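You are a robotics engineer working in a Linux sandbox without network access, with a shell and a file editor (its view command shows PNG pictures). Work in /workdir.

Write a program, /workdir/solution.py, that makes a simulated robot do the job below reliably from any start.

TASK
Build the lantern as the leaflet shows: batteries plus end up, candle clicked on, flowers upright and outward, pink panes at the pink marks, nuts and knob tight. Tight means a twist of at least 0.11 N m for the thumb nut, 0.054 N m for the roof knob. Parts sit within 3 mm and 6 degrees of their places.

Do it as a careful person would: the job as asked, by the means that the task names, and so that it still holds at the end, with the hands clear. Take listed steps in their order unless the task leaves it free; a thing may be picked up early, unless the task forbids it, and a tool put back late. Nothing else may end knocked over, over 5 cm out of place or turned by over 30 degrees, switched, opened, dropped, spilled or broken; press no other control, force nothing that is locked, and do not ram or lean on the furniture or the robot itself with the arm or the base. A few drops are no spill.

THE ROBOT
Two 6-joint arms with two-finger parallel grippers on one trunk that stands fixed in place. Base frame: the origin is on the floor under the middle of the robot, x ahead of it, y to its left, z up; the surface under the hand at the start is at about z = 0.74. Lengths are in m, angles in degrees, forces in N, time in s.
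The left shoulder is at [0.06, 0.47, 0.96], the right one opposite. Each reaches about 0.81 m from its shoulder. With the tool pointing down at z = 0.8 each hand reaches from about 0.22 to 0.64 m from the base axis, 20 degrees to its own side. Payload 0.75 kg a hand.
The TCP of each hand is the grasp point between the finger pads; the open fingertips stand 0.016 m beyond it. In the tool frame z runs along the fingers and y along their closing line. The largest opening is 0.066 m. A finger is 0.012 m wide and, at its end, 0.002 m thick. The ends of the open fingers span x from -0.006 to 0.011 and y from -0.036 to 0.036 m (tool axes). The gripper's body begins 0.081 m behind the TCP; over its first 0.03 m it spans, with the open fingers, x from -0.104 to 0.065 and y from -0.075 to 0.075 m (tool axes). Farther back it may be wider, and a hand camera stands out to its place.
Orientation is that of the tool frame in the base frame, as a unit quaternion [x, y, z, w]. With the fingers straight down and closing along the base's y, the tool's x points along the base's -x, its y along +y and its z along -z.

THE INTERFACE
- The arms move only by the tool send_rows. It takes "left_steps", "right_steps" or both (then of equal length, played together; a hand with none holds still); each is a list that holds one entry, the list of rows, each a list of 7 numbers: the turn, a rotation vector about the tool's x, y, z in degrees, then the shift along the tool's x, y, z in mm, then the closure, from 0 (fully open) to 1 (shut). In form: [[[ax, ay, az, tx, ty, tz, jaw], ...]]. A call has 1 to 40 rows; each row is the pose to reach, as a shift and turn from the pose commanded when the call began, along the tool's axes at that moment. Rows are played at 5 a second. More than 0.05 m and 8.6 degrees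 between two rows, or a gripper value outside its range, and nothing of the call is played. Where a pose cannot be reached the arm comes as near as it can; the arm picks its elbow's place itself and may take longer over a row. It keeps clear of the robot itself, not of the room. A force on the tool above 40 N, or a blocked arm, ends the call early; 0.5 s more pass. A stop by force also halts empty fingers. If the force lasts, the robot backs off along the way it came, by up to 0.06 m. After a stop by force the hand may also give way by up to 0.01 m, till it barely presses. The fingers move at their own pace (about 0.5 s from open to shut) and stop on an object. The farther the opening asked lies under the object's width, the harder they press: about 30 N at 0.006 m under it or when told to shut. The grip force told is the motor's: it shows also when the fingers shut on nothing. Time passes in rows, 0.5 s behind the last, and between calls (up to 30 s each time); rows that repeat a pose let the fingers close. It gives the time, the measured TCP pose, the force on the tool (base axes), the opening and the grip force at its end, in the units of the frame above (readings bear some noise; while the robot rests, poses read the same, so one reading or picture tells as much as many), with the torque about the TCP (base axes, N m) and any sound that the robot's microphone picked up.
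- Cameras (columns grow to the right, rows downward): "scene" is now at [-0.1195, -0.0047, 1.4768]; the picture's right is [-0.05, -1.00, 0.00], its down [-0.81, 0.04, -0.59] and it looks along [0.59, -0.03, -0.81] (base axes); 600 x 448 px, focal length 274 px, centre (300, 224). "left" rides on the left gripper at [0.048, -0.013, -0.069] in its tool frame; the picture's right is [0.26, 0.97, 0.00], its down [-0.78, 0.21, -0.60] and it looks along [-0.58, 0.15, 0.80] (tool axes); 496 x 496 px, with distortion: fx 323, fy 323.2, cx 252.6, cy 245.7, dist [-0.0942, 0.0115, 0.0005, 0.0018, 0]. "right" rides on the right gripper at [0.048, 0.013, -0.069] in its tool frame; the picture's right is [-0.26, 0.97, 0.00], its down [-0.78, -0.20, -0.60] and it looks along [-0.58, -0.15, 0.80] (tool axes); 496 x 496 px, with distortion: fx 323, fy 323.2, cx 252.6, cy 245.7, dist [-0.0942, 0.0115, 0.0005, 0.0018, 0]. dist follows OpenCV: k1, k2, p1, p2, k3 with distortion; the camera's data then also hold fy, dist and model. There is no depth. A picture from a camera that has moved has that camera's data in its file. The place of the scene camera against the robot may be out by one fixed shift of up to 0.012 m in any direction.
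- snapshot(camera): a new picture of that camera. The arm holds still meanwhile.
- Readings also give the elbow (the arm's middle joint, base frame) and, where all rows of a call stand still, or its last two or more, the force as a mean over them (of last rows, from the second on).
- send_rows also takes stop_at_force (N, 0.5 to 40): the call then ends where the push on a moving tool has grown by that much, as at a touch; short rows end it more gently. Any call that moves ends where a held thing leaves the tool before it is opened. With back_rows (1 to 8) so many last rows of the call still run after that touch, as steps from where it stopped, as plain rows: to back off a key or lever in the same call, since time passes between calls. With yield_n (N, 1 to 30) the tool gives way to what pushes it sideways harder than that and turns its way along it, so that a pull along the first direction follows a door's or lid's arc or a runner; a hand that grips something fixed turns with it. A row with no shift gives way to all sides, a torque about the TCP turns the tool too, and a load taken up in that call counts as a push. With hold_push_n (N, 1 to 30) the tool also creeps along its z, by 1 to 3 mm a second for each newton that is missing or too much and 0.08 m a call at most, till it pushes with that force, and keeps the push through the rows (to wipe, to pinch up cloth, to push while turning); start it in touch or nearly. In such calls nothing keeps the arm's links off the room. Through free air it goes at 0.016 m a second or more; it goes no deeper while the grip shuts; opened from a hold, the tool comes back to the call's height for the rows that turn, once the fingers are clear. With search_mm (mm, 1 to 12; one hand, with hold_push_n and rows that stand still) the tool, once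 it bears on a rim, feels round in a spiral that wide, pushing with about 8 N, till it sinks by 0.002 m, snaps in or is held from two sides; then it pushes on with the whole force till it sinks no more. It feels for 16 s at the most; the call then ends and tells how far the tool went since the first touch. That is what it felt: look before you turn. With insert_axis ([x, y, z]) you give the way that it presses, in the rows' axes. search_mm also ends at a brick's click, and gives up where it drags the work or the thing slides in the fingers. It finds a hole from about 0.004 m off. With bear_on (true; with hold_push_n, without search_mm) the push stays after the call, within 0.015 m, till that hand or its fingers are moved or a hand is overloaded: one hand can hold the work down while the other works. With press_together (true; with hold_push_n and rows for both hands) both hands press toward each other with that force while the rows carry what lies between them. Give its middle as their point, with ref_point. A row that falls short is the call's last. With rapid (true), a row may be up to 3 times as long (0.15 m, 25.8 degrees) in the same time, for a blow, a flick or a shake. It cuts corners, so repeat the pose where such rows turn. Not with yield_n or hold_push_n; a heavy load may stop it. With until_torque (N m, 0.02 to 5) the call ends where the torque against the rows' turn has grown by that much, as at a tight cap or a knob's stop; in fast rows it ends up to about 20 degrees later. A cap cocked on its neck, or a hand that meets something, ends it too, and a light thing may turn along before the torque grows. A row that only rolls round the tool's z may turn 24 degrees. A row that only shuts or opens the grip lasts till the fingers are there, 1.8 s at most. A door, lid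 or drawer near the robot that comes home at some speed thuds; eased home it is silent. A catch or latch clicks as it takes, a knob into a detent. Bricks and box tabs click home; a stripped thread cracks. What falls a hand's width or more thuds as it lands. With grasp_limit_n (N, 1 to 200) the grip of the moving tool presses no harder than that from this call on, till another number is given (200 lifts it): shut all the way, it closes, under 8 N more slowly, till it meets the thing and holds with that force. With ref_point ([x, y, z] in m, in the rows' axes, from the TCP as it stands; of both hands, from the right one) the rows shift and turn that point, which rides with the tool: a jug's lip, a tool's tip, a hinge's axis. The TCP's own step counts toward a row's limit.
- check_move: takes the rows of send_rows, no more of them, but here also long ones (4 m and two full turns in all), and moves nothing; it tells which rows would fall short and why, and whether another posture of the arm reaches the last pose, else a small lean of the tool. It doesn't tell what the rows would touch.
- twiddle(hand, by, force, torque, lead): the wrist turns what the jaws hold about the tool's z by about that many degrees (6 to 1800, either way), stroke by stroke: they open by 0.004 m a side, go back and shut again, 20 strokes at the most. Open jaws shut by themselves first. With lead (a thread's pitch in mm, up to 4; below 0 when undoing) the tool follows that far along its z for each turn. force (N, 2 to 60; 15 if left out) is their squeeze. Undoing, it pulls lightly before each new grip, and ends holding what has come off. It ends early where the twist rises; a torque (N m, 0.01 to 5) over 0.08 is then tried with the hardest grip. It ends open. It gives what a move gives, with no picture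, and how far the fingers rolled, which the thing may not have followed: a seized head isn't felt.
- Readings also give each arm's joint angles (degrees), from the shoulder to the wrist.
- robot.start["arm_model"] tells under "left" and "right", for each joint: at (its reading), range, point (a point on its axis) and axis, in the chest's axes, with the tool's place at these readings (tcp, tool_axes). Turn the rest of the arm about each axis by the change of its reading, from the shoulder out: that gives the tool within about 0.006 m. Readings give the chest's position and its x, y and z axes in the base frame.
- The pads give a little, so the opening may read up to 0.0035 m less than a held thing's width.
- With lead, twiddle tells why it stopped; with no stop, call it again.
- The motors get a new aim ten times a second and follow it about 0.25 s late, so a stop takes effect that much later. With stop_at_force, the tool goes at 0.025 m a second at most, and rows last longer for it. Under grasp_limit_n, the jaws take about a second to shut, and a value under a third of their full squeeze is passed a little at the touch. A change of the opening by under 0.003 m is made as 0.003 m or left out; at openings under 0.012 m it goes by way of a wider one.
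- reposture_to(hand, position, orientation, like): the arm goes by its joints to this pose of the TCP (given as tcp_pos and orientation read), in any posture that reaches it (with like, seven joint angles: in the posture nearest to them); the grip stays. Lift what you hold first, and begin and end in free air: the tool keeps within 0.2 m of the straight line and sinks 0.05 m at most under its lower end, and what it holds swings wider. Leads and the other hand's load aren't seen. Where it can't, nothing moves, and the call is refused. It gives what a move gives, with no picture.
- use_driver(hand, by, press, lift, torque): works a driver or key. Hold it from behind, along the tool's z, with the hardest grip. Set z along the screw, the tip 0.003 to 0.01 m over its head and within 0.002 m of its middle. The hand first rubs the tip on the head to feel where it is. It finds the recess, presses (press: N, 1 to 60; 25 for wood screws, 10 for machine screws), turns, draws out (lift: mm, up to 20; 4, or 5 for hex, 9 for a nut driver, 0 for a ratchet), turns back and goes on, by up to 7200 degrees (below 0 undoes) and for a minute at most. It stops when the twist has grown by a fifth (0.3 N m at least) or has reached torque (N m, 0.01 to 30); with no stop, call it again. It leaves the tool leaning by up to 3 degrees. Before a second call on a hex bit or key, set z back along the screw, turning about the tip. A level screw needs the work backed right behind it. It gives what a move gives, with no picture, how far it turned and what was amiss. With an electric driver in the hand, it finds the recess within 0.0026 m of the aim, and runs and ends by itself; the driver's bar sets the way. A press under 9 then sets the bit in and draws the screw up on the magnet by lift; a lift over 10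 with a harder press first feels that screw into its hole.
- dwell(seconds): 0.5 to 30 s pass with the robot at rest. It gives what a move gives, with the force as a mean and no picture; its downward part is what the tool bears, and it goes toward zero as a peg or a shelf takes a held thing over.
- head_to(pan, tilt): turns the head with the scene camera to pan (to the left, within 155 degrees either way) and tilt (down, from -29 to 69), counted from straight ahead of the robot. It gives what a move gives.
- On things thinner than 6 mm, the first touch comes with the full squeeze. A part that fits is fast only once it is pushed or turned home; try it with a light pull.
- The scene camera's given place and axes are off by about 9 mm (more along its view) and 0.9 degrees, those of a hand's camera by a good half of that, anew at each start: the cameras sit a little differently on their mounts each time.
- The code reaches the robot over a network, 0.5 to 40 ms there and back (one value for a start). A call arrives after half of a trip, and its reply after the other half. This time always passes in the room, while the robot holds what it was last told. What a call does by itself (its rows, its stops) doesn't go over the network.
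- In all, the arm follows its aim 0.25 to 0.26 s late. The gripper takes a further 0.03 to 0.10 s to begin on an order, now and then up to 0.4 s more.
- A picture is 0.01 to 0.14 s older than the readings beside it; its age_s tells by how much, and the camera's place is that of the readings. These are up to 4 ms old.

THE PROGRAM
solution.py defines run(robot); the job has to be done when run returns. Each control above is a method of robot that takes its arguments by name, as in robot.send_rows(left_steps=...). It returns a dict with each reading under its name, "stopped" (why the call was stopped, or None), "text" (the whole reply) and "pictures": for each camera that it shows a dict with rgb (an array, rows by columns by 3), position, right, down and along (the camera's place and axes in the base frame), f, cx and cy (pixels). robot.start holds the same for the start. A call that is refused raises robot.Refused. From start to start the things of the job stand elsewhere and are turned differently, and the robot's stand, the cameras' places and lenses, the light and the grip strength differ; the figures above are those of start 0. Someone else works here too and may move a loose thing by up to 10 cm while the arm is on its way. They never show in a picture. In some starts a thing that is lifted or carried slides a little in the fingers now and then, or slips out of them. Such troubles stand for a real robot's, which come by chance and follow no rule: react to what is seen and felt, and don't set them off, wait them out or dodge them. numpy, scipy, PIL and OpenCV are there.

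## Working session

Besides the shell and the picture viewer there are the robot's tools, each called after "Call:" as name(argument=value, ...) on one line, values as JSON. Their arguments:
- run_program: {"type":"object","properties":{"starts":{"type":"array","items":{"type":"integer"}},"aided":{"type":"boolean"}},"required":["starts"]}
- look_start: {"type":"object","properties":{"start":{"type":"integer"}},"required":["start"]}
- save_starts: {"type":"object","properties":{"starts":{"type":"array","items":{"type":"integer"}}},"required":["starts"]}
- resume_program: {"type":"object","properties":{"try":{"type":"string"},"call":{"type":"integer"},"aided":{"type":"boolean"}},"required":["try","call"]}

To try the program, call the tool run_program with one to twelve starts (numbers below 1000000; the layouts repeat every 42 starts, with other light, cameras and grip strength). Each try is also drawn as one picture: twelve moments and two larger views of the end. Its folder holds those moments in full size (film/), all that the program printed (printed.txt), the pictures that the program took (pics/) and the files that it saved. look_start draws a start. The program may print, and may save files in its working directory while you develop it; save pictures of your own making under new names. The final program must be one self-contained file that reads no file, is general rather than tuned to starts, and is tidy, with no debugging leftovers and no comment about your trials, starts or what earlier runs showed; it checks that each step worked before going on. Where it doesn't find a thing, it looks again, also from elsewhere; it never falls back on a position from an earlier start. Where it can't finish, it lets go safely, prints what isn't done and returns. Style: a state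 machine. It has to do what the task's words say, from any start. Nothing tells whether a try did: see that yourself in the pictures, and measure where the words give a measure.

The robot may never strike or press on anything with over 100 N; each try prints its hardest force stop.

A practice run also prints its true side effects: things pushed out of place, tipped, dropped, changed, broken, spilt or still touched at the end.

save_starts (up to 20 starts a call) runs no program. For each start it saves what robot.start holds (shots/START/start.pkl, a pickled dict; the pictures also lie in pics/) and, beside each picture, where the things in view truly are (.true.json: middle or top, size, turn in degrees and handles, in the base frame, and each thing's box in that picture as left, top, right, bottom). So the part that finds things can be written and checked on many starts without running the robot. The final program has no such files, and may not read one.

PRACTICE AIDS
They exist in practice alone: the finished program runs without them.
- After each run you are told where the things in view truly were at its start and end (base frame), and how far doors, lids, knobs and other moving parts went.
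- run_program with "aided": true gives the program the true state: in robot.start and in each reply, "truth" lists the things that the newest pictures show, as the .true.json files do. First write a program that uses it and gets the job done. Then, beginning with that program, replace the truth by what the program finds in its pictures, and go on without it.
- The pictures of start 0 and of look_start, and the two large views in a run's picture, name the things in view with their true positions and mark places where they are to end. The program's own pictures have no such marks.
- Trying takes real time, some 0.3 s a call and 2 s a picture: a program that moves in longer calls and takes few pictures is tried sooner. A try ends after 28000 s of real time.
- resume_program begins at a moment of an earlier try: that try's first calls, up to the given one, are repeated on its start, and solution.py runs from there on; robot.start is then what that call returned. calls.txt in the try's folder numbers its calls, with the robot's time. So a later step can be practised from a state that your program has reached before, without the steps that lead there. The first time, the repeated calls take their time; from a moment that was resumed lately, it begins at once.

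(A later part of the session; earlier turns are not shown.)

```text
  seated [ 0.74 -0.28  6.7  -0.29 -0.48 -0.  ] base [ 0.5   1.79 -5.94]
[1542] screw roof knob
  stroke left 367.5 112.5 40.0
  height 6.34 creep [-0.12  0.22] pull [ 0. -0.] aside [1.01 0.16] [ 0.22  0.9  -6.04]
  height 5.41 creep [0.24 0.36] pull [-0. -0.] aside [1.62 0.64] [ 0.27  0.77 -6.03]
  height 4.61 creep [-0.15  0.31] pull [ 0. -0.] aside [1.9 0.8] [ 0.3   0.79 -6.03]
  height 3.79 creep [-0.79 -0.33] pull [0. 0.] aside [1.57 0.86] [ 0.18  0.54 -6.  ]
  height 3.02 creep [0.5  0.12] pull [-0. -0.] aside [1.43 0.8 ] [ 0.25  0.56 -6.  ]
  height 2.13 creep [ 0.32 -0.36] pull [-0.  0.] aside [1.43 0.92] [ 0.35  0.63 -6.07]
  height 1.24 creep [ 0.35 -0.45] pull [-0.  0.] aside [1.39 0.1 ] [ 0.43  0.58 -6.09]
  height 0.47 creep [-0.05  0.31] pull [ 0. -0.] aside [1.23 0.23] [ 0.51  0.53 -6.09]
  twist [ 0.   -0.    0.02 -0.05 -0.01  0.03 -0.    0.07  0.09  0.06  0.09] idle [ 0.04  0.   -0.   -0.02  0.01] height 0.41 [ 0.63  0.48 -6.1 ]
  twist [ 0.   -0.04 -0.01 -0.04  0.01  0.04  0.04  0.04  0.13  0.15  0.15] idle [ 0.04  0.   -0.   -0.02  0.01] height 0.21 [ 0.66  0.46 -6.12]
  twist [0.   0.04 0.04 0.12 0.09 0.15 0.15 0.2  0.2  0.23 0.25] idle [ 0.04  0.   -0.   -0.02  0.01] height 0.23 [ 0.75  0.44 -6.2 ]
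[1720] advance roof knob
[1720] choose 
  time 5226 cpu 146
[1720] finish 
The lantern is built.
calls 1724 time 5230 cpu 147 MB 202 goals left 0

start 139: the program ran to its end; ended at 3092 s after 1722 calls; force stops 0; side effects: none; picture: runs/045_start139/film.png
truly, at the start (base frame, m): battery holder middle [0.261, 0.046, 0.77], turned -128.0 degrees; battery middle [0.264, -0.185, 0.765], turned 125.0 degrees; battery middle [0.605, -0.124, 0.765], turned -123.0 degrees; corner post middle [0.545, 0.15, 0.811], turned -90.0 degrees; corner post middle [0.545, 0.21, 0.811], turned -90.0 degrees; corner post middle [0.545, 0.27, 0.811], turned -90.0 degrees; corner post middle [0.545, 0.33, 0.811], turned -90.0 degrees; pink flower pane middle [0.553, -0.18, 0.807], turned -90.0 degrees; blue flower pane middle [0.553, -0.31, 0.807], turned -90.0 degrees; pink flower pane middle [0.483, -0.18, 0.807], turned -90.0 degrees; blue flower pane middle [0.483, -0.31, 0.807], turned -90.0 degrees; top frame middle [0.39, 0.3, 0.768], turned -90.0 degrees; lantern roof middle [0.305, 0.163, 0.778], turned -104.0 degrees; candle middle [0.392, -0.211, 0.778], turned 156.0 degrees; thumb nut middle [0.335, -0.078, 0.757], turned 5.0 degrees; thumb nut middle [0.325, -0.19, 0.757], turned 90.0 degrees
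truly, at the end (base frame, m): corner post middle [0.427, -0.038, 0.827], turned -99.0 degrees; corner post middle [0.443, 0.061, 0.827], turned -98.0 degrees; pink flower pane middle [0.435, 0.011, 0.829], turned -99.0 degrees; top frame middle [0.484, 0.004, 0.89], turned -9.0 degrees; lantern roof middle [0.484, 0.004, 0.914], turned 99.0 degrees; thumb nut middle [0.541, 0.045, 0.899], turned 34.0 degrees; thumb nut middle [0.443, 0.061, 0.899], turned -26.0 degrees; thumb nut middle [0.427, -0.037, 0.899], turned 114.0 degrees; roof knob middle [0.484, 0.004, 0.942], turned -24.0 degrees
 [ 4.02  6.11 -8.65]
[1486] advance roof
[1486] choose 
  time 4288 cpu 142
[1486] inspect roof knob
  seen [ -59. -402.    2.] [('knob', 49, 97, 2, 30), ('knob', 47, 96, 2, 24), ('knob', 41, 96, 1, 47), ('knob', 41, 97, 1, 46)]
[1494] plan roof knob
  chain 1.61 place right 6.4
[1494] pick roof knob
  before grasp 0.4 114 [-0.19 -0.52  0.    0.22 -0.37 -0.5 ]
  approach miss [-1.13 -0.05  0.34]
  gap 24.3 of 25.4
  in hand [0.5] [-0.94  0.24 -0.19 -0.69 -1.09  0.57] wide [{'r': None, 'b': None}] [ 4.01  6.11 -8.65]
[1503] plan roof knob
  chain 0.78 place right 6.4
[1503] place roof knob
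  in hand [0.53 0.69] [-0.49 -0.17  0.38  0.38 -1.31 -0.28] wide [{'r': None, 'b': 95}, {'r': 79, 'b': 55}] [ 3.73  5.91 -8.71]
  hover miss [-0.37 -0.06 -0.7 ] [0. 0. 0.]
  entered [ 0.48  1.42 -0.99]
  entered [-0.41 -0.03 -0.74]
  entered [-0.3   0.64 -0.57]
  entered [-0.6   0.24 -0.69]
  lift test 4.5 4.28
[1528] verify roof knob
  seat (array([0.72, 0.49]), array([-0.57,  0.21,  6.49,  0.09,  0.05,  0.  ]))
  seated [-0.57  0.21  6.49  0.09  0.05  0.  ] base [ 3.72  5.21 -9.08]
[1530] screw roof knob
  stroke left 367.5 112.5 40.0
  height 6.32 creep [0.9  0.01] pull [-0. -0.] aside [0.4  0.33] [ 3.31  6.03 -8.83]
  height 5.58 creep [0.11 0.42] pull [-0. -0.] aside [0.66 0.47] [ 3.63  5.93 -8.83]
  height 4.77 creep [-0.01 -0.31] pull [-0. -0.] aside [1.07 0.54] [ 3.68  5.97 -8.9 ]
  height 4.04 creep [ 0.05 -0.13] pull [-0. -0.] aside [1.37 0.65] [ 3.57  5.81 -8.9 ]
  height 3.33 creep [ 0.08 -0.03] pull [-0. -0.] aside [1.01 0.31] [ 3.48  5.63 -8.92]
  height 2.54 creep [0.1  0.04] pull [-0. -0.] aside [1.03 0.47] [ 3.62  5.7  -8.93]
  height 1.64 creep [ 0.1  -0.01] pull [-0. -0.] aside [1.17 0.46] [ 3.59  5.68 -8.94]
  height 0.87 creep [-0.16 -0.27] pull [-0. -0.] aside [0.66 0.56] [ 3.69  5.59 -8.92]
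  height 0.72 creep [0.2  0.29] pull [-0. -0.] aside [0.46 0.89] [ 3.7   5.59 -8.93]
  height 0.64 creep [0.12 0.62] pull [-0. -0.] aside [0.66 0.24] [ 3.8   5.51 -8.92]
  height 0.71 creep [-0.15 -0.41] pull [-0.  0.] aside [0.34 0.91] [ 3.84  5.48 -8.96]
  twist [0.   0.01 0.05 0.14 0.08 0.06 0.14 0.15 0.16 0.2  0.2 ] idle [ 0.02 -0.02  0.01  0.04  0.06] height 0.73 [ 3.7   5.6  -8.98]
  twist [0.   0.01 0.04 0.06 0.05 0.1  0.15 0.16 0.21 0.16 0.18] idle [ 0.02 -0.02  0.01  0.04  0.06] height 0.61 [ 3.69  5.68 -9.  ]
[1718] advance roof knob
[1718] choose 
  time 5110 cpu 157
[1718] finish 
The lantern is built.
calls 1722 time 5115 cpu 157 MB 211 goals left 0

start 144: the program ran to its end; ended at 3687 s after 2219 calls; force stops 0; side effects: none; picture: runs/045_start144/film.png
truly, at the start (base frame, m): battery holder middle [0.309, 0.039, 0.769], turned -171.0 degrees; battery middle [0.343, 0.113, 0.776], turned -96.0 degrees; battery middle [0.489, -0.169, 0.776], turned 114.0 degrees; corner post middle [0.595, 0.1, 0.811], turned -90.0 degrees; corner post middle [0.595, 0.16, 0.811], turned -90.0 degrees; corner post middle [0.595, 0.22, 0.811], turned -90.0 degrees; corner post middle [0.595, 0.28, 0.811], turned -90.0 degrees; pink flower pane middle [0.603, -0.23, 0.807], turned -90.0 degrees; blue flower pane middle [0.603, -0.36, 0.807], turned -90.0 degrees; pink flower pane middle [0.533, -0.23, 0.807], turned -90.0 degrees; blue flower pane middle [0.533, -0.36, 0.807], turned -90.0 degrees; top frame middle [0.44, 0.25, 0.768], turned -90.0 degrees; lantern roof middle [0.435, 0.105, 0.778], turned -90.0 degrees; candle middle [0.377, -0.286, 0.778], turned -114.0 degrees; thumb nut middle [0.35, -0.132, 0.757], turned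 -88.0 degrees; thumb nut middle [0.302, -0.185, 0.746], turned -147.0 degrees
truly, at the end (base frame, m): corner post middle [0.448, -0.086, 0.827], turned 90.0 degrees; corner post middle [0.449, 0.014, 0.827], turned 180.0 degrees; corner post middle [0.549, 0.013, 0.827], turned -180.0 degrees; corner post middle [0.548, -0.087, 0.827], turned -180.0 degrees; pink flower pane middle [0.448, -0.037, 0.829], turned -90.0 degrees; blue flower pane middle [0.499, 0.013, 0.829], turned 180.0 degrees; blue flower pane middle [0.498, -0.087, 0.829], turned -1.0 degrees; top frame middle [0.499, -0.037, 0.89], turned -90.0 degrees; lantern roof middle [0.499, -0.036, 0.914], turned 53.0 degrees; thumb nut middle [0.549, 0.014, 0.899], turned -68.0 degrees; thumb nut middle [0.449, 0.013, 0.899], turned -62.0 degrees; thumb nut middle [0.449, -0.087, 0.899], turned 165.0 degrees; thumb nut middle [0.549, -0.086, 0.899], turned 25.0 degrees; roof knob middle [0.499, -0.036, 0.942], turned 129.0 degrees
60.    6.] [('knob', 62, 86, 3, 1), (' nut', 34, 98, 1, 0), ('knob', 33, 76, 2, 179), (' nut', 27, 83, 1, 89)]
  searched 2 4 []
[1990] choose roof knob
  time 6005 cpu 160
[1990] inspect roof knob
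  seen [ -64. -355.    9.] [('knob', 53, 88, 2, 0), ('knob', 57, 86, 2, 2), (' nut', 27, 100, 0, 0), ('knob', 29, 83, 1, 179)]
[1996] plan roof knob
  chain 1.84 place right 6.4
[1996] pick roof knob
  before grasp 0.63 122 [ 0.72  1.15 -0.02 -0.73  0.13 -0.01]
  approach miss [-0.25  0.65 -0.71]
  gap 24.3 of 25.4
  in hand [0.76] [-0.78 -0.01  0.11 -0.14 -3.44 -0.2 ] wide [{'r': None, 'b': None}] [-31.87  12.91   0.11]
[2007] plan roof knob
  chain 0.57 place right 6.4
[2007] place roof knob
  in hand [0.59 0.6 ] [ 0.66 -0.29 -1.09 -0.44 -1.02 -0.6 ] wide [{'r': 85, 'b': 70}, {'r': 83, 'b': 55}] [-31.5   12.86   0.12]
  hover miss [ 0.36 -0.36 -0.72] [ 2.43 -0.45  0.  ]
  entered [1.49 0.93 0.91]
  entered [-0.41 -0.27 -1.26]
  lift test 3.35 3.29
[2039] verify roof knob
  seat (array([0.62, 0.52]), array([ 0.31, -0.13,  6.95, -1.03, -0.95,  0.01]))
  seated [ 0.31 -0.13  6.95 -1.03 -0.95  0.01] base [-31.71  12.72   0.  ]
[2041] screw roof knob
  stroke right 465.0 120.0 40.0
  height 6.44 creep [0.15 1.32] pull [ 0. -0.] aside [0.33 0.59] [-31.72  12.47  -0.1 ]
  height 5.7 creep [-0.3  0.4] pull [ 0. -0.] aside [-0.14  0.91] [-31.64  12.65  -0.07]
  height 4.78 creep [-0.42 -0.14] pull [ 0. -0.] aside [-0.02  0.3 ] [-31.58  12.97  -0.  ]
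  height 3.99 creep [0.65 0.04] pull [ 0. -0.] aside [-0.14  0.92] [-31.63  13.1   -0.16]
  height 2.92 creep [ 0.58 -0.35] pull [ 0. -0.] aside [0.2  0.63] [-30.87  13.17  -0.01]
  height 2.25 creep [0.46 0.18] pull [ 0. -0.] aside [0.35 0.88] [-30.96  13.23  -0.  ]
  height 1.21 creep [-0.1  -0.17] pull [ 0. -0.] aside [0.01 0.58] [-30.83  13.46  -0.01]
  height 0.32 creep [-0.01  0.21] pull [ 0. -0.] aside [-0.24  0.57] [-30.91  13.28   0.02]
  twist [ 0.   -0.04 -0.06  0.01 -0.07 -0.06 -0.01  0.   -0.02  0.06  0.02] idle [-0.02 -0.02 -0.06  0.02  0.02] height 0.44 [-30.88  13.29   0.06]
  twist [ 0.   -0.04 -0.02  0.01  0.02 -0.04 -0.08  0.04  0.07  0.15  0.2 ] idle [-0.02 -0.02 -0.06  0.02  0.02] height 0.46 [-30.98  13.15   0.03]
  twist [ 0.    0.08  0.04 -0.01  0.11  0.03  0.1   0.17  0.22  0.24  0.22] idle [-0.02 -0.02 -0.06  0.02  0.02] height 0.5 [-31.01  13.46  -0.01]
[2215] advance roof knob
[2215] choose 
  time 6787 cpu 175
[2215] finish 
The lantern is built.
calls 2219 time 6792 cpu 175 MB 203 goals left 0

start 145: the program ran to its end; ended at 4013 s after 2621 calls; force stops 0; side effects: none; picture: runs/045_start145/film.png
truly, at the start (base frame, m): battery holder middle [0.297, -0.106, 0.765], turned 50.0 degrees; battery middle [0.301, -0.34, 0.765], turned 21.0 degrees; corner post middle [0.595, 0.1, 0.811], turned -90.0 degrees; corner post middle [0.595, 0.16, 0.811], turned -90.0 degrees; corner post middle [0.595, 0.22, 0.811], turned -90.0 degrees; corner post middle [0.595, 0.28, 0.811], turned -90.0 degrees; pink flower pane middle [0.603, -0.23, 0.807], turned -90.0 degrees; blue flower pane middle [0.603, -0.36, 0.807], turned -90.0 degrees; pink flower pane middle [0.533, -0.23, 0.807], turned -90.0 degrees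; blue flower pane middle [0.533, -0.36, 0.807], turned -90.0 degrees; top frame middle [0.44, 0.25, 0.768], turned -90.0 degrees; lantern roof middle [0.336, 0.045, 0.778], turned 68.0 degrees; candle middle [0.455, -0.295, 0.793], turned 90.0 degrees; thumb nut middle [0.298, -0.206, 0.746], turned 166.0 degrees; thumb nut middle [0.358, -0.254, 0.757], turned -161.0 degrees; thumb nut middle [0.327, -0.302, 0.757], turned 0.0 degrees
truly, at the end (base frame, m): corner post middle [0.454, -0.089, 0.827], turned -89.0 degrees; corner post middle [0.452, 0.011, 0.827], turned -89.0 degrees; corner post middle [0.554, -0.087, 0.827], turned -179.0 degrees; pink flower pane middle [0.452, -0.04, 0.829], turned -89.0 degrees; blue flower pane middle [0.504, -0.088, 0.829], turned 1.0 degrees; top frame middle [0.504, -0.038, 0.89], turned -89.0 degrees; lantern roof middle [0.504, -0.038, 0.914], turned -18.0 degrees; thumb nut middle [0.452, 0.011, 0.899], turned 53.0 degrees; thumb nut middle [0.552, 0.013, 0.899], turned 101.0 degrees; thumb nut middle [0.554, -0.087, 0.899], turned -115.0 degrees; thumb nut middle [0.454, -0.089, 0.899], turned 17.0 degrees; roof knob middle [0.358, 0.047, 0.76], turned 10.0 degrees
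-0.9   1.83  5.01]
  lift test 2.43 -0.89
  in hand [0.42 0.28] [ 0.03  0.02 -0.09  0.06 -0.15 -0.1 ]  [{'r': None, 'b': None}, {'r': 69, 'b': 58}] [-25.57  12.43   1.11]
  hover miss [-0.01 -0.06  1.11] [0. 0. 0.]
  entered [ 1.13 -1.48  4.93]
  entered [-1.    0.35  4.89]
  entered [ 0.71 -0.85  4.84]
  entered [-1.21  0.88  4.79]
  lift test 2.41 -0.04
  in hand [0.42 0.3 ] [-0.29 -0.07  0.42  0.12 -0.37 -0.21]  [{'r': None, 'b': None}, {'r': 72, 'b': 57}] [-25.69  12.62   1.07]
  hover miss [ 0.76 -0.23  0.91] [0. 0. 0.]
  entered [ 1.39 -0.9   4.79]
  entered [-0.11  0.2   4.76]
  entered [0.02 0.04 4.83]
  entered [ 1.42 -2.05  4.95]
  lift test 2.48 1.12
Trouble: the roof knob does not go in
[2521] recover roof knob
  in hand [0.44] [ 0.27  0.04 -0.59 -0.07  0.31  0.12]  [{'r': None, 'b': None}] [-25.73  12.65   1.14]
[2522] plan roof knob
  chain 8.78 place left 6.4
[2522] place roof knob
  in hand [0.42 0.32] [ 0.05  0.04 -0.11  0.05 -0.08 -0.07]  [{'r': None, 'b': None}, {'r': 69, 'b': 58}] [-25.87  12.63   1.13]
  hover miss [ 0.19 -0.1   1.07] [0.06 0.67 0.  ]
  entered [ 1.11 -0.8   5.08]
  entered [-0.55  0.86  5.09]
  entered [ 1.87 -1.12  5.24]
  entered [-0.62  1.64  5.02]
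  lift test 2.46 -0.59
  in hand [0.41 0.32] [-0.14  0.07  0.38  0.02 -0.03 -0.01]  [{'r': None, 'b': None}, {'r': 69, 'b': 56}] [-25.94  12.48   1.2 ]
  hover miss [ 0.27 -0.65  0.76] [-0.27  0.78  0.  ]
  entered [ 0.62 -0.99  5.05]
  entered [-0.48  0.46  4.96]
  entered [ 0.79 -0.76  4.83]
  entered [-1.49  1.98  4.74]
  lift test 2.93 -0.73
  in hand [0.42 0.33] [ 0.06 -0.08 -0.15 -0.    0.   -0.02]  [{'r': None, 'b': None}, {'r': 70, 'b': 56}] [-26.08  12.66   1.12]
  hover miss [-0.79 -1.07  0.91] [2.22 3.13 0.  ]
  entered [-0.09 -1.43  4.99]
  entered [-0.75  0.71  4.73]
  entered [ 1.85 -1.28  4.94]
  entered [-0.18  2.58  4.87]
  lift test 2.26 0.45
  in hand [0.43 0.35] [-0.19  0.02  0.31  0.03 -0.02 -0.03]  [{'r': None, 'b': None}, {'r': 69, 'b': 56}] [-25.9  12.7   1.2]
  hover miss [-0.4  -0.39  0.9 ] [0. 0. 0.]
  entered [-0.02 -1.27  4.85]
  entered [ 0.02 -1.07  4.77]
  entered [-0.85  1.21  4.69]
  entered [ 1.69 -0.76  4.81]
  lift test 4.13 -0.83
Trouble: the roof knob does not go in
[2606] give_up roof knob
  in hand [0.42] [-0.2  -0.01 -0.27 -0.03 -0.5   0.05]  [{'r': 57, 'b': 45}] [-25.73  12.75   1.27]
  hover miss [-0.34  0.55 -2.1 ] [-0.5   0.19  0.  ]
[2617] finish roof knob
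Not done: roof knob
calls 2621 time 7399 cpu 246 MB 218 goals left 1

start 146: the program ran to its end; ended at 3224 s after 1804 calls; force stops 0; side effects: none; picture: runs/045_start146/film.png
truly, at the start (base frame, m): battery holder middle [0.286, -0.374, 0.774], turned 37.0 degrees; battery middle [0.32, -0.254, 0.776], turned 63.0 degrees; battery middle [0.293, -0.002, 0.776], turned 100.0 degrees; corner post middle [0.545, 0.15, 0.811], turned -90.0 degrees; corner post middle [0.545, 0.21, 0.811], turned -90.0 degrees; corner post middle [0.545, 0.27, 0.811], turned -90.0 degrees; corner post middle [0.545, 0.33, 0.811], turned -90.0 degrees; pink flower pane middle [0.553, -0.18, 0.807], turned -90.0 degrees; blue flower pane middle [0.553, -0.31, 0.807], turned -90.0 degrees; pink flower pane middle [0.483, -0.18, 0.807], turned -90.0 degrees; blue flower pane middle [0.483, -0.31, 0.807], turned -90.0 degrees; top frame middle [0.39, 0.3, 0.768], turned -90.0 degrees; lantern roof middle [0.293, 0.148, 0.778], turned 168.0 degrees; candle middle [0.405, -0.245, 0.793], turned 90.0 degrees; thumb nut middle [0.287, -0.148, 0.757], turned 140.0 degrees; thumb nut middle [0.282, -0.197, 0.757], turned 116.0 degrees
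truly, at the end (base frame, m): corner post middle [0.441, -0.059, 0.827], turned -81.0 degrees; corner post middle [0.425, 0.04, 0.827], turned -81.0 degrees; corner post middle [0.539, -0.044, 0.827], turned -81.0 degrees; pink flower pane middle [0.434, -0.009, 0.829], turned -80.0 degrees; top frame middle [0.483, -0.001, 0.89], turned 9.0 degrees; lantern roof middle [0.483, -0.002, 0.914], turned -97.0 degrees; thumb nut middle [0.54, -0.043, 0.899], turned 22.0 degrees; thumb nut middle [0.524, 0.055, 0.899], turned 2.0 degrees; thumb nut middle [0.425, 0.04, 0.899], turned 151.0 degrees; thumb nut middle [0.441, -0.059, 0.899], turned 144.0 degrees; roof knob middle [0.483, -0.002, 0.942], turned 126.0 degrees
y([-0.47, -0.18, -0.32, -0.03,  0.09,  0.  ]))
  seated [-0.47 -0.18 -0.32 -0.03  0.09  0.  ] base [ 3.3  -1.46  9.11]
[1559] advance roof
[1559] choose 
  time 4182 cpu 147
[1559] inspect roof knob
  seen [-110. -336.    9.] [('knob', 61, 94, 2, 0), ('knob', 61, 95, 2, 1), ('knob', 43, 92, 2, 179), (' nut', 31, 98, 1, 0)]
[1567] plan roof knob
  chain 1.86 place right 6.4
[1567] pick roof knob
  before grasp 0.58 122 [0.49 0.54 0.03 0.17 0.27 0.01]
  approach miss [-1.47 -0.62 -0.03]
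  gap 24.8 of 25.4
  in hand [0.72] [-1.12  0.11 -0.23  1.64 -0.66  2.03] wide [{'r': None, 'b': None}] [ 3.32 -1.47  9.11]
[1580] plan roof knob
  chain 0.52 place right 6.4
[1580] place roof knob
  in hand [0.63 0.47] [ 0.03  0.15 -1.15 -0.54  4.3  -0.62]  [{'r': 67, 'b': 75}, {'r': 83, 'b': 55}] [ 3.31 -1.6   9.12]
  hover miss [ 0.63 -0.09 -0.04] [-0.43 -0.53 -0.  ]
  entered [-0.   -0.65 -1.59]
  lift test 2.5 2.6
[1606] verify roof knob
  seat (array([0.57, 0.64]), array([-0.08, -0.23,  7.36,  0.8 , -0.32,  0.  ]))
  seated [-0.08 -0.23  7.36  0.8  -0.32  0.  ] base [ 3.87 -1.89  9.1 ]
[1608] screw roof knob
  stroke left 367.5 112.5 40.0
  height 6.42 creep [-0.13  0.49] pull [ 0. -0.] aside [1.45 0.75] [ 2.98 -1.39  9.07]
  height 5.66 creep [ 0.42 -0.07] pull [-0.  0.] aside [2.18 0.33] [ 3.64 -1.35  9.17]
  height 4.83 creep [-0.23  0.81] pull [ 0. -0.] aside [2.89 0.55] [ 3.44 -1.11  9.22]
  height 4.04 creep [-0.37 -0.75] pull [0. 0.] aside [2.2 0.6] [ 3.04 -1.17  9.19]
  height 3.3 creep [0.56 0.12] pull [-0. -0.] aside [2.38 0.91] [ 2.85 -1.23  9.14]
  height 2.52 creep [-0.25  0.4 ] pull [ 0. -0.] aside [2.24 1.04] [ 2.85 -1.19  9.08]
  height 1.67 creep [ 0.12 -0.08] pull [-0.  0.] aside [2.22 1.4 ] [ 2.9  -1.27  9.11]
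  height 0.8 creep [-0.4  -0.12] pull [0. 0.] aside [2.14 0.87] [ 2.74 -1.2   9.12]
  height 0.75 creep [-0.03  0.27] pull [ 0. -0.] aside [2.38 0.77] [ 2.81 -1.07  9.17]
  height 0.71 creep [-0.31 -0.39] pull [0. 0.] aside [2.04 0.79] [ 2.81 -1.04  9.14]
  height 0.71 creep [0.09 0.22] pull [-0. -0.] aside [1.69 1.33] [ 2.62 -1.02  9.09]
  twist [0.   0.03 0.02 0.06 0.08 0.15 0.17 0.19 0.22 0.27 0.22] idle [ 0.02  0.   -0.02  0.02 -0.01] height 0.68 [ 3.19 -0.81  9.24]
  twist [0.   0.01 0.06 0.1  0.13 0.13 0.21 0.18 0.24 0.21 0.28] idle [ 0.02  0.   -0.02  0.02 -0.01] height 0.67 [ 2.64 -0.96  9.15]
[1800] advance roof knob
[1800] choose 
  time 4984 cpu 163
[1800] finish 
The lantern is built.
calls 1804 time 4989 cpu 163 MB 203 goals left 0
```

```bash
cd /workdir
cp -r src dev/src_bak5; grep -n "Trouble\|!!\|jiggle\|jammed\|drawn\|slid " runs/045_start143/printed.txt | cut -c1-200 | head -50; echo; awk '/inspect roof$/{p=1} p' runs/045_start143/printed.txt | grep -v "  seen" | head -60 | cut -c1-220
```

```text
117:   !! call 205 heard: snap
138:Trouble: the left hand is held back by something
444:  drawn [ 15.48 -13.59   2.11   0.12  -0.4   -2.01] [0. 0. 0. 0. 0. 0.] [11.5  5.9 -2.5]
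445:  drawn [ 14.45 -13.47   2.08   0.2   -0.39  -2.23] [-10.83   9.51   0.     0.     0.     1.41] [11.5  2.4 -3.2]
446:  drawn [-3.28  1.53  2.36  0.1  -0.25  0.17] [-20.77  18.78   0.     0.     0.     2.97] [ 5.6  0.8 -3.9]
447:  slid [-20.33   8.42   0.  ] [-19.71   8.95  -1.12]
469:Trouble: the thumb nut is not where it was
521:  drawn [ 22.17 -21.42   1.79   0.12  -0.71  -3.06] [0. 0. 0. 0. 0. 0.] [11.2  3.6 -3.3]
522:  drawn [ 1.68 -1.75  1.43  0.2  -0.32 -0.48] [-15.52  15.     0.     0.     0.     2.14] [ 8.6  3.7 -2.3]
523:  slid [-20.33   8.42   0.  ] [-16.25   6.75  -1.21]
591:   !! call 1575 stopped: stopped in row 24 (right hand): the held thing left the tool; the commanded pose is now the measured one
592:Trouble: the turning hand was stopped
617:   !! call 1660 stopped: stopped in row 18 (left hand): the held thing left the tool; the commanded pose is now the measured one
618:   !! call 1660 heard: thud, thud, thud
619:Trouble: the roof slipped out of the fingers
711:Trouble: found no roof
716:Trouble: the roof is not in its place
771:Trouble: found no roof
846:Trouble: found no roof
851:Trouble: the roof is not in its place
924:Trouble: found no roof
990:Trouble: found no roof
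995:Trouble: the roof is not in its place
1074:Trouble: found no roof

[1639] inspect roof
[1647] plan roof
  chain 0.56 place left 0.0
[1647] pick roof
  before grasp 0.71 229 [ 0.05 -0.18 -0.    0.2  -0.18  0.  ]
  approach miss [ 0.81 -1.31  1.27]
  gap 26.6 of 27.4
  in hand [0.52] [ 0.2   0.04 -0.93 -0.37 -0.91  0.44] wide [{'r': None, 'b': 63}] [-12.45  21.5   -8.13]
[1658] plan roof
  chain 0.35 place left 0.0
[1658] place roof
   !! call 1660 stopped: stopped in row 18 (left hand): the held thing left the tool; the commanded pose is now the measured one
   !! call 1660 heard: thud, thud, thud
Trouble: the roof slipped out of the fingers
[1660] recover roof
[1660] search roof
  searched 26 32 ['roof']
[1785] choose roof
  time 4948 cpu 250
Trouble: found no roof
[1785] recover roof
[1785] verify roof
  seat (array([0.12]), array([ 0.03, -0.29,  5.91,  0.55, -0.2 ,  0.  ]))
  seat (array([0.16, 0.12]), array([-0.78, -0.31, 10.92,  3.63,  1.75, -0.01]))
Trouble: the roof is not in its place
[1794] recover roof
[1794] search roof
  searched 26 28 ['roof']
[1900] choose roof
  time 5137 cpu 318
Trouble: found no roof
[1900] recover roof
[1900] search roof
  searched 26 26 ['roof']
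[1996] choose roof
  time 5312 cpu 390
Trouble: found no roof
[1996] recover roof
[1996] verify roof
  seat (array([], dtype=float64), array([ 0.,  0., -2.,  0.,  0.,  0.]))
  seat (array([0.13, 0.09]), array([ 0.69,  0.11, 18.22,  1.26, -4.48, -0.  ]))
Trouble: the roof is not in its place
[2003] recover roof
[2003] search roof
  searched 26 30 ['roof']
[2111] choose roof
  time 5515 cpu 470
Trouble: found no roof
[2111] recover roof
[2111] search roof
  searched 26 28 ['roof']
[2221] choose roof
  time 5686 cpu 535
Trouble: found no roof
[2221] recover roof
[2221] verify roof
  seat (array([], dtype=float64), array([ 0.,  0., -2.,  0.,  0.,  0.]))
  seat (array([0.16, 0.14]), array([-0.9 ,  0.13,  9.55,  0.85, -2.96, -0.  ]))
Trouble: the roof is not in its place
[2228] recover roof
```

```bash
cd /workdir; grep -n "Trouble\|!!\|jiggle\|jammed\|drawn\|slid " runs/045_start145/printed.txt | cut -c1-200 | head -50; echo; awk '/inspect roof$/{p=1} p' runs/045_start145/printed.txt | head -100 | cut -c1-200
```

```text
136:   !! call 247 heard: snap
446:  drawn [14.78 -8.53  2.9   0.68 -0.55 -1.67] [0. 0. 0. 0. 0. 0.] [11.4  7.3 -3. ]
447:  drawn [11.09 -8.12  6.23  0.82 -0.8  -1.74] [-10.35   5.97   0.     0.     0.     1.17] [12.4  5.8 -1. ]
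448:  slid [-20.33   8.42   0.  ] [-2.91 -1.43 -1.59]
506:  drawn [ 14.16 -16.84   0.36  -0.14   0.11  -2.06] [0. 0. 0. 0. 0. 0.] [ -6.2 -11.4   3.3]
507:  drawn [ 14.39 -16.47   0.96  -0.58   0.01  -1.84] [-9.91 11.79  0.    0.    0.    1.44] [ -3.3 -12.8   1.9]
508:  drawn [-2.79  5.94  0.16  0.03  0.26  0.46] [-18.22  21.26   0.     0.     0.     2.73] [-2.1 -7.1  1.3]
509:  drawn [-1.88  6.22  0.56  0.12 -0.36  0.48] [-16.27  17.1    0.     0.     0.     2.41] [10.8  9.1 -3.9]
510:  slid [-20.33   8.42   0.  ] [-22.36  14.47   0.05]
646:Trouble: the roof knob does not go in
680:Trouble: the roof knob does not go in
714:Trouble: the roof knob does not go in
762:Trouble: the roof knob does not go in
796:Trouble: the roof knob does not go in
830:Trouble: the roof knob does not go in
878:Trouble: the roof knob does not go in
882:Trouble: gets no fit grip on the roof knob
916:Trouble: the roof knob does not go in
950:Trouble: the roof knob does not go in

[1715] inspect roof
  seen [-194.   95.   15.] [('roof', 70, 93, 2, 0), ('roof', 70, 95, 2, 0), ('roof', 10, 93, 0, 130), ('roof', 10, 93, 0, 130)]
[1723] plan roof
  chain 0.49 place right 0.0
[1723] pick roof
  before grasp 0.65 226 [-0.42 -0.61 -0.13  0.18 -0.1   0.  ]
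  approach miss [-1.01 -0.03  0.19]
  gap 26.6 of 27.4
  in hand [0.44] [-0.37  0.18 -0.05  0.25  0.4  -0.45]  [{'r': None, 'b': None}] [-26.94  12.31   1.05]
[1734] plan roof
  chain 0.22 place right 0.0
[1734] place roof
  in hand [0.36 0.48] [ 0.24  0.06  0.37  0.1   0.21 -0.17]  [{'r': None, 'b': None}, {'r': 77, 'b': 56}] [-26.89  12.27   1.04]
  hover miss [-0.    0.76 -0.73] [ 1.99 -0.11  0.  ]
  entered [ 0.76 -0.06 -5.59]
  down -4.0 [1.22 0.26 0.25]
[1749] verify roof
  seat (array([0.69, 0.45]), array([ 0.56,  1.4 , -0.03,  0.17, -0.05,  0.01]))
  seated [ 0.56  1.4  -0.03  0.17 -0.05  0.01] base [-26.32  11.79   1.26]
[1751] advance roof
[1751] choose 
  time 5275 cpu 147
[1751] inspect roof knob
  seen [-108. -426.   -2.] [('knob', 65, 89, 2, 0), ('knob', 52, 90, 2, 179), ('knob', 47, 83, 1, 0), ('knob', 31, 71, 1, 89)]
[1760] plan roof knob
  chain 1.51 place right 6.4
[1760] pick roof knob
  before grasp 0.61 117 [ 0.07  0.54 -0.01 -0.58 -0.37 -0.  ]
  approach miss [-0.32 -0.79 -0.75]
  gap 24.7 of 25.4
  in hand [0.61] [ 0.11 -0.04 -0.29  0.32  0.37  0.28] wide [{'r': None, 'b': None}] [-26.68  11.91   1.16]
[1772] plan roof knob
  chain 0.81 place right 6.4
[1772] place roof knob
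  in hand [0.7  0.53] [-0.76 -0.21  0.98  0.13  0.5   0.17] wide [{'r': 75, 'b': 82}, {'r': 80, 'b': 60}] [-26.51  11.8    1.12]
  hover miss [-0.51  0.1  -0.62] [0.77 0.57 0.  ]
  entered [0.79 1.5  2.39]
  entered [ 0.03 -0.5   2.5 ]
  entered [ 0.57 -0.04  2.29]
  entered [-0.82 -0.97  2.25]
  lift test 2.99 0.06
  in hand [0.68 0.52] [-0.51  0.08  0.57  0.2  -0.14  0.15] wide [{'r': 75, 'b': 81}, {'r': 80, 'b': 62}] [-26.38  11.79   0.93]
  hover miss [ 0.7   0.16 -1.17] [ 1.59 -0.05  0.  ]
  entered [2.59 0.78 1.85]
  entered [-0.57 -1.68  2.  ]
  entered [0.09 1.81 1.84]
  entered [-1.57 -0.09  1.89]
  lift test 2.98 0.1
  in hand [0.69 0.52] [ 0.38 -0.11 -0.25 -0.02  0.1   0.03] wide [{'r': 77, 'b': 82}, {'r': 82, 'b': 61}] [-26.29  11.65   0.9 ]
  hover miss [ 0.55 -0.53 -0.78] [ 0.81 -0.12  0.  ]
  entered [1.72 0.09 2.29]
  entered [ 0.66 -0.39  2.11]
  entered [-0.44 -0.7   1.8 ]
  entered [0.31 2.02 2.08]
  lift test 2.74 -0.38
  in hand [0.71 0.52] [ 0.08  0.06 -0.22 -0.22  0.22 -0.1 ] wide [{'r': 77, 'b': 86}, {'r': 79, 'b': 61}] [-26.17  11.66   0.89]
  hover miss [ 0.2  -0.61 -0.76] [0.41 0.8  0.  ]
  entered [2.86 0.35 2.35]
  entered [-0.28 -0.92  2.54]
  entered [0.79 0.67 2.26]
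  entered [-2.16 -0.61  2.21]
  lift test 2.78 0.12
Trouble: the roof knob does not go in
[1856] recover roof knob
  in hand [0.7] [ 0.35  0.08 -0.41 -0.15 -0.42 -0.06] wide [{'r': 77, 'b': 82}] [-26.22  11.62   0.93]
[1857] plan roof knob
  chain 4.71 place right 6.4
[1857] place roof knob
  in hand [0.69 0.55] [-0.25 -0.09  0.53  0.15  0.46  0.18] wide [{'r': 78, 'b': 82}, {'r': 80, 'b': 60}] [-26.3   11.59   0.91]
  hover miss [-0.24  0.51 -1.62] [ 0.53 -0.21  0.  ]
  entered [1.03 1.51 2.08]
  entered [-0.43 -0.38  2.  ]
  entered [-0.19 -0.38  2.01]
  entered [2.06 1.65 2.04]
  lift test 2.29 0.31
  in hand [0.7  0.51] [-0.16  0.04 -0.18 -0.14 -0.   -0.04] wide [{'r': 78, 'b': 82}, {'r': 79, 'b': 62}] [-26.11  11.59   0.91]
  hover miss [ 0.05 -0.54  0.19] [0. 0. 0.]
  entered [2.   1.27 2.38]
  entered [-0.3  -1.31  2.28]
  entered [ 0.05 -0.82  2.2 ]
  entered [1.35 1.79 2.3 ]
  lift test 2.45 -0.08
  in hand [0.69 0.52] [ 0.03 -0.    0.07 -0.4   0.16 -0.29] wide [{'r': 78, 'b': 82}, {'r': 80, 'b': 62}] [-26.22  11.61   0.88]
  hover miss [ 0.24  0.29 -1.83] [ 0.66 -1.42  0.  ]
  entered [2.32 0.59 2.16]
  entered [-0.24 -1.63  2.06]
  entered [ 0.64 -0.41  2.32]
  entered [ 0.64 -0.21  2.32]
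  lift test 3.25 -0.11
  in hand [0.7  0.51] [ 0.02  0.01  0.02 -0.17 -0.27 -0.09] wide [{'r': 76, 'b': 86}, {'r': 79, 'b': 60}] [-26.24  11.43   0.9 ]
  hover miss [-0.42  0.66  1.16] [ 1.07 -0.79  0.  ]
  entered [ 2.97 -0.12  1.96]
  entered [ 1.01 -1.01  2.08]
  entered [-3.41  1.37  3.9 ]
  entered [-2.06  3.02  2.22]
  lift test 2.96 0.04
Trouble: the roof knob does not go in
[1941] recover roof knob
  in hand [0.71] [ 0.47 -0.02 -0.65 -0.48  0.16 -0.38] wide [{'r': 78, 'b': 82}] [-26.16  11.65   0.95]
[1942] plan roof knob
```

```bash
cd /workdir; ls runs/045_start145/fit17[5-9]* runs/045_start145/fit18[0-1]* | head -30; awk '/inspect roof knob$/{p=1} p' runs/045_start145/printed.txt | grep -v "hover\|in hand" | sed -n '75,200p' | cut -c1-100 | awk '/entered/{e=e" "$NF; next} {print $0, e; e=""}'; sed -n '/^def roof_shape/,/^def stand_shape/p' src/s25_parts.py; sed -n '/^def knob_shape/,/^$/p' src/s25_parts.py
```

```text
runs/045_start145/fit1751_259.jpg
runs/045_start145/fit1751_260.jpg
runs/045_start145/fit1751_261.jpg
runs/045_start145/fit1751_262.jpg
runs/045_start145/fit1760_263.jpg
runs/045_start145/fit1765_264.jpg
runs/045_start145/fit1772_265.jpg
runs/045_start145/fit1779_266.jpg
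runs/045_start145/fit1788_267.jpg
runs/045_start145/fit1792_268.jpg
runs/045_start145/fit1794_269.jpg
runs/045_start145/fit1798_270.jpg
runs/045_start145/fit1809_271.jpg
runs/045_start145/fit1813_272.jpg
runs/045_start145/fit1815_273.jpg
runs/045_start145/fit1819_274.jpg
  lift test 4.17 0.08  2.13]
  lift test 2.51 0.05  2.08] 2.29] 2.32] 2.13]
Trouble: the roof knob does not go in 
[2023] recover roof knob 
[2024] plan roof knob 
  chain 8.87 set_down right 6.4 
[2024] set_down roof knob 
[2039] inspect roof knob 
  seen [-175.  100.    9.] [('knob', 66, 97, 2, 0), ('knob', 51, 98, 2, 179), ('knob', 50, 92, 1, 0) 
[2047] plan roof knob 
  chain 1.48 place right 6.4 
[2047] pick roof knob 
  before grasp 0.59 126 [-0.31 -0.11 -0.12  0.3  -0.49 -0.  ] 
  approach miss [ 1.27 -0.13 -0.78] 
  gap 24.5 of 25.4 
[2056] plan roof knob 
  chain 0.69 place right 6.4 
[2056] place roof knob 
  lift test 3.22 -0.0  3.94] 4.14] 4.12] 3.97]
  lift test 2.4 0.01  4.03] 4.03] 4.04] 4.01]
  lift test 2.71 -0.76  3.79] 3.79] 3.87] 4.08]
  lift test 2.8 -0.01  ] 4.41] 4.35] 4.34]
Trouble: the roof knob does not go in 
[2145] recover roof knob 
[2146] plan roof knob 
  chain 4.68 place right 6.4 
[2146] place roof knob 
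  lift test 3.02 -0.36  4.32] 4.51] ] 4.51]
  lift test 2.31 -0.01  4.43] 4.43] 4.43] ]
  lift test 3.51 -0.05  4.36] 4.26] 4.24] ]
  lift test 3.41 -0.09  4.54] 4.45] 4.35] 4.43]
Trouble: the roof knob does not go in 
[2232] recover roof knob 
[2233] plan roof knob 
  chain 8.68 place right 6.4 
[2233] place roof knob 
  lift test 2.73 -0.45  4.38] 4.48] 4.39] 4.58]
  lift test 2.82 -0.08  4.28] 4.36] 4.25] 4.48]
  lift test 2.41 -0.6  4.25] 4.26] 4.54] 4.23]
  lift test 2.93 -0.05  4.5] 4.47] 4.47] 4.32]
Trouble: the roof knob does not go in 
[2321] recover roof knob 
[2322] plan roof knob 
  chain 9.23 set_down right 6.4 
[2322] set_down roof knob 
[2331] inspect roof knob 
  seen [-175.  100.    9.] [('knob', 71, 98, 2, 0), ('knob', 55, 97, 2, 179), ('knob', 51, 94, 1, 0) 
[2339] plan roof knob 
  chain 1.43 place left 6.4 
[2339] pick roof knob 
  before grasp 0.52 123 [-0.19 -1.69  0.78 -0.44 -0.1  -0.  ] 
  approach miss [ 0.97 -0.09  0.46] 
  gap 24.8 of 25.4 
[2348] plan roof knob 
  chain 0.66 place left 6.4 
[2348] place roof knob 
  lift test 2.72 -0.1  4.62] 4.57] 4.79] 4.73]
  lift test 3.55 -0.36  4.81] 4.76] 4.85] 4.76]
  lift test 3.0 -0.21  4.85] 4.57] 4.96] 4.58]
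def roof_shape():
    shape = Shape(2.0, "dark")
    shape.barrel(0, 0, 0, 5.6, 35, rims=(True, False), outline=False)
    shape.barrel(0, 0, 5.6, 7.8, 46, outline=False)
    shape.barrel(0, 0, 7.8, 27.8, 46, 13.7, rims=(False, False))
    shape.barrel(0, 0, 27.8, 46, 13.7)
    shape.barrel(0, 0, 46, 54, 2.9, rims=(False, False))
    return shape


def knob_shape():
    shape = Shape(1.2, "brass")
    shape.barrel(0, 0, 0, 2, 7, rims=(True, False))
    shape.barrel(0, 0, 2, 12, 12.8)
    for z0, z1, r0, r1 in ((12, 14.6, 11, 9.6), (14.6, 16.7, 9.6, 5.6), (16.7, 17.5, 5.6, 1.5)):
        shape.barrel(0, 0, z0, z1, r0, r1, rims=(False, False))
    shape.circle(0, 0, 0, 3)
    return shape


class Kind:
    """A kind of part: its shape, how often it repeats about its z axis, the ways it rests and the ways to hold it.

    Each way to rest is a tilt, in degrees, after a turn about the part's axis.
    """

    def __init__(self, name, shape, turns, middle, rests=((0, 0),)):
        self.name, self.shape, self.turns, self.middle = name, shape, turns, np.array([0, 0, middle])
        self.rests = [rot_y(tilt * DEG) @ rot_z(turn * DEG) for tilt, turn in rests]
        self.colours = list(dict.fromkeys(patch[0] for patch in shape.patches))
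        self.radius = length(shape.skin - self.middle).max()
        self.tools, self.widths, self.costs = np.zeros((0, 4, 4)), np.zeros(0), np.zeros(0)
        low = shape.skin[shape.skin[:, 2] < 0.1]
        self.foot = low[[np.argmax(low @ (np.cos(a), np.sin(a), 0)) for a in (np.arange(4) + 0.4) * np.pi / 2]].astype(float)

    def hold(self, width, points, pitches, heading=0, cost=0.0, short=0.0, roll=0):
        """Adds the grips that have the pads at one of the points, or short of it, and leave the rest of the part alone."""
        k, pitch, roll = combinations(range(len(points)), np.array(pitches) * DEG, np.array([roll, roll + 180]) * DEG)
        R = aimed(heading * DEG, pitch, roll)
        tools = pose(np.array(points)[k] - R @ (PAD + short * UP), R)
        tools = tools[clearance(gripper_shape("left", width + 6), tools, [(self.shape, np.eye(4))], 3.0) > 1.5]
        lever_arm = length(apply(tools, PAD)[:, 0, :2])
        self.tools = np.vstack([self.tools, tools])
        self.widths = np.r_[self.widths, np.full(len(tools), width)]
        self.costs = np.r_[self.costs, cost + 0.01 * lever_arm]
        return self

    def variants(self, T):
        """The poses that look the same as T; for a round part the first has its y axis level."""
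        first = np.arctan2(T[2, 1], T[2, 0]) if self.turns > 4 and T[2, 2] < 0.999 else 0
        return T @ pose(R=rot_z(first + np.arange(self.turns) * 2 * np.pi / self.turns))


def on_axis(*heights):
    return [(0, 0, z) for z in heights]


ROUND = 24
ANY_WAY = (0, 0), (90, 0), (180, 0)
FOREARM_SHAPE = forearm_shape()
BASE = Kind("base", base_shape(), 2, 11)
STAND = Kind("stand", stand_shape(), 2, 8)
HOLDER = (Kind("battery holder", holder_shape(), 2, 23, ((0, 0), (113, 0), (100, 90), (180, 0)))
          .hold(21.8, [(0, y, z) for y in (0, -12) for z in (30, 39)], range(-30, 91, 10), 90)
          .hold(40.8, on_axis(30, 39), range(0, 91, 10), 0).hold(54, on_axis(7.5), range(120, 181, 20), 90, 3))
BATTERY = (Kind("battery", battery_shape(), ROUND, 25, ANY_WAY).hold(14, on_axis(42), range(0, 141, 10), short=1)
           .hold(14, on_axis(25), range(30, 151, 10), cost=0.3, short=1.5).hold(14, on_axis(8), range(45, 181, 15), cost=0.5, short=1)
           .hold(49, on_axis(24.5), [90], cost=6, short=1, roll=90))
CANDLE = (Kind("candle", candle_shape(), ROUND, 35, ANY_WAY[:2]).hold(54, on_axis(52, 40), range(0, 131, 10))
          .hold(54, on_axis(15), range(90, 181, 15), cost=0.5))
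POST = (Kind("corner post", post_shape(), 4, 60, ANY_WAY[:2]).hold(22, on_axis(108, 90), range(0, 101, 10))
        .hold(31, on_axis(108, 90), range(20, 101, 10), 45, 1.0).hold(22, on_axis(60, 25), range(45, 136, 15), cost=0.3))
PANES = [Kind(f"{colour} pane", pane_shape(colour), 1, 56, ())
         .hold(3, [(0, y, 103) for y in (-30, -15, 0, 15, 30)], range(-90, 91, 10), 90)
         .hold(3, [(0, y, z) for y in (-30, 30) for z in (80, 45)], range(-105, 106, 15), 90, 0.3) for colour in ("pink", "blue")]
FRAME = Kind("top frame", frame_shape(), 4, 3).hold(30, [(-51, 0, 3)], range(-50, 51, 10), 90)
NUT = (Kind("thumb nut", nut_shape(), ROUND, 7, ANY_WAY).hold(22.6, on_axis(10), range(0, 61, 10))
       .hold(22.6, on_axis(7), range(75, 181, 15), cost=0.5).hold(12, on_axis(6), [90], cost=4, short=1, roll=90))
ROOF = Kind("roof", roof_shape(), ROUND, 15, ((0, 0), (130, 0))).hold(27.4, on_axis(39), range(0, 71, 10))
KNOB = (Kind("roof knob", knob_shape(), ROUND, 9, ANY_WAY).hold(25.4, on_axis(10), range(0, 61, 10))
        .hold(25.4, on_axis(7), range(75, 181, 15), cost=0.5).hold(17.5, on_axis(8.75), [90], cost=4, roll=90))


class Part:
    """One loose part: where it was last seen (None if lost), and whether it has been built in."""

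    def __init__(self, kind, T):
        self.kind, self.shape, self.pose = kind, kind.shape, T
        self.built = kind is BASE

    @property
    def middle(self):
        return apply(self.pose, self.kind.middle)


def racked_parts():
    """The parts that come in their own stands on the mat."""
    return ([Part(POST, pose((65, 150 + 60 * k, 0))) for k in range(4)] + [Part(FRAME, pose((-90, 300, 14)))]
            + [Part(kind, pose((x + 0.4, y, 0), rot_y(-2.4 * DEG))) for kind, (x, y) in zip(PANES * 2, STANDS)])
def knob_shape():
    shape = Shape(1.2, "brass")
    shape.barrel(0, 0, 0, 2, 7, rims=(True, False))
    shape.barrel(0, 0, 2, 12, 12.8)
    for z0, z1, r0, r1 in ((12, 14.6, 11, 9.6), (14.6, 16.7, 9.6, 5.6), (16.7, 17.5, 5.6, 1.5)):
        shape.barrel(0, 0, z0, z1, r0, r1, rims=(False, False))
    shape.circle(0, 0, 0, 3)
    return shape
```

```bash
cd /workdir; for d in runs/04[345]_start*; do echo -n "${d#runs/}: "; awk '/\] place roof knob/{p=1} p&&/entered/{gsub(/[\[\]]/,""); printf "%s ", $NF} p&&/lift test/{printf "(%s) ", $4} p&&/seated/{print $0; exit}' $d/printed.txt | cut -c1-200; echo; done | grep -v '^$'
```

```text
043_start45: 
043_start47: 
043_start51: -0.79 -1.07 -1.03 -1.31 (2.75)   seated [0.32 0.7  6.5  0.74 0.02 0.  ] base [  2.04  -8.38 -11.41]
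043_start54: 
043_start73: 
043_start75: -1.03 -0.98 -0.95 -1.02 (1.81)   seated [-0.06  0.58  6.57  0.49 -0.93  0.  ] base [ 21.92  14.64 -17.38]
043_start82: 
043_start83: 2.08 -1.01 -0.83 -0.97 (3.47)   seated [-1.42 -0.07  6.8  -0.24 -0.98  0.  ] base [-42.53  -3.08 -18.43]
044_start101: -0.19 -0.51 -0.51 -0.21 (2.33)   seated [ 0.44  0.13  6.69 -0.31 -0.11  0.  ] base [-44.41   3.88 -14.27]
044_start107: -0.68 -0.95 -0.55 -0.48 (2.93)   seated [-0.05  0.07  6.8   0.46 -1.15 -0.  ] base [-0.95  4.21 -3.01]
044_start110: -0.55 -0.73 -0.69 -0.65 (3.41)   seated [ 1.51 -0.36  7.32 -0.63 -1.16  0.01] base [ 0.25  9.64 -3.22]
044_start114: 4.54 0.17 -1.07 -0.87 (1.34)   seated [ 0.21  1.14  6.7  -0.45  0.11 -0.  ] base [-11.67   7.35 -20.46]
044_start119: -0.76 -1.38 (2.16)   seated [ 0.33  1.48  6.15  0.28 -0.15  0.  ] base [-3.41 -6.92 -5.03]
044_start122: 0.64 0.35 0.28 0.19 (2.31)   seated [ 0.74  0.61  6.63  0.57 -0.99  0.  ] base [ 7.77  0.18 -6.44]
044_start123: -0.46 -0.35 -0.32 -0.89 (2.11)   seated [-0.55 -0.23  6.99  0.1  -0.87 -0.  ] base [ -1.6   -4.78 -11.82]
044_start86: -0.65 -0.88 -0.56 -0.67 (2.93)   seated [ 0.26  0.27  6.9   0.23 -0.74 -0.  ] base [-1.41 -8.63  4.91]
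044_start89: -0.3 -0.16 -0.33 -0.27 (3.1)   seated [-0.3  -0.27  6.94  0.26 -0.54 -0.02] base [-10.41  -8.76 -19.12]
044_start92: -1.06 -0.83 -0.82 -0.87 (2.0)   seated [ 0.82  0.89  6.89 -0.39 -1.23 -0.  ] base [-26.1    1.12  -9.42]
044_start96: -0.85 -1.04 -1.05 -0.83 (2.44)   seated [ 0.63  0.56  6.52 -0.17  0.56 -0.  ] base [ 4.08 -1.58 -9.15]
044_start98: -0.55 -0.68 -0.6 -0.6 (2.02)   seated [ 0.06  0.57  6.61 -0.11  0.05  0.  ] base [-24.86   9.1   -8.66]
045_start126: -1.07 -1.13 -1.14 -1.22 (3.11)   seated [-0.58 -0.77  6.27 -0.04 -0.14  0.  ] base [ -1.34  -6.96 -11.89]
045_start132: -0.35 -0.57 -0.66 -0.67 (3.4)   seated [ 0.6   0.31  7.29  0.29  0.08 -0.01] base [-7.48 -8.19 -2.22]
045_start136: 0.04 -0.02 -0.02 0.08 (2.1)   seated [ 0.04  0.34  6.78  1.46  0.57 -0.04] base [ 3.59 -4.57 -5.91]
045_start137: -1.2 (2.81)   seated [ 0.74 -0.28  6.7  -0.29 -0.48 -0.  ] base [ 0.5   1.79 -5.94]
045_start139: -0.99 -0.74 -0.57 -0.69 (4.28)   seated [-0.57  0.21  6.49  0.09  0.05  0.  ] base [ 3.72  5.21 -9.08]
045_start140: -0.75 -0.94 -0.9 -0.51 (2.31)   seated [-0.2  -0.21  6.76  0.24 -0.05  0.  ] base [-18.    24.09  -0.11]
045_start143: 
045_start144: 0.91 -1.26 (3.29)   seated [ 0.31 -0.13  6.95 -1.03 -0.95  0.01] base [-31.71  12.72   0.  ]
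045_start145: 2.39 2.5 2.29 2.25 (0.06) 1.85 2. 1.84 1.89 (0.1) 2.29 2.11 1.8 2.08 (-0.38) 2.35 2.54 2.26 2.21 (0.12) 2.08 2. 2.01 2.04 (0.31) 2.38 2.28 2.2 2.3 (-0.08) 2.16 2.06 2.32 2.32 (-0.11) 1.96 2.08 3.9 2.2
045_start146: -1.59 (2.6)   seated [-0.08 -0.23  7.36  0.8  -0.32  0.  ] base [ 3.87 -1.89  9.1 ]
045_start161: 4.56 3.36 3.39 2.52 (4.08)   seated [-0.07  0.76  6.42 -0.01 -0.15  0.  ] base [-20.48   0.18  -2.46]
045_start164: -1.11 -0.95 -0.79 -0.87 (2.26)   seated [ 0.88  1.23  6.95 -0.72 -0.13 -0.  ] base [-4.25 -3.52 -1.2 ]
```

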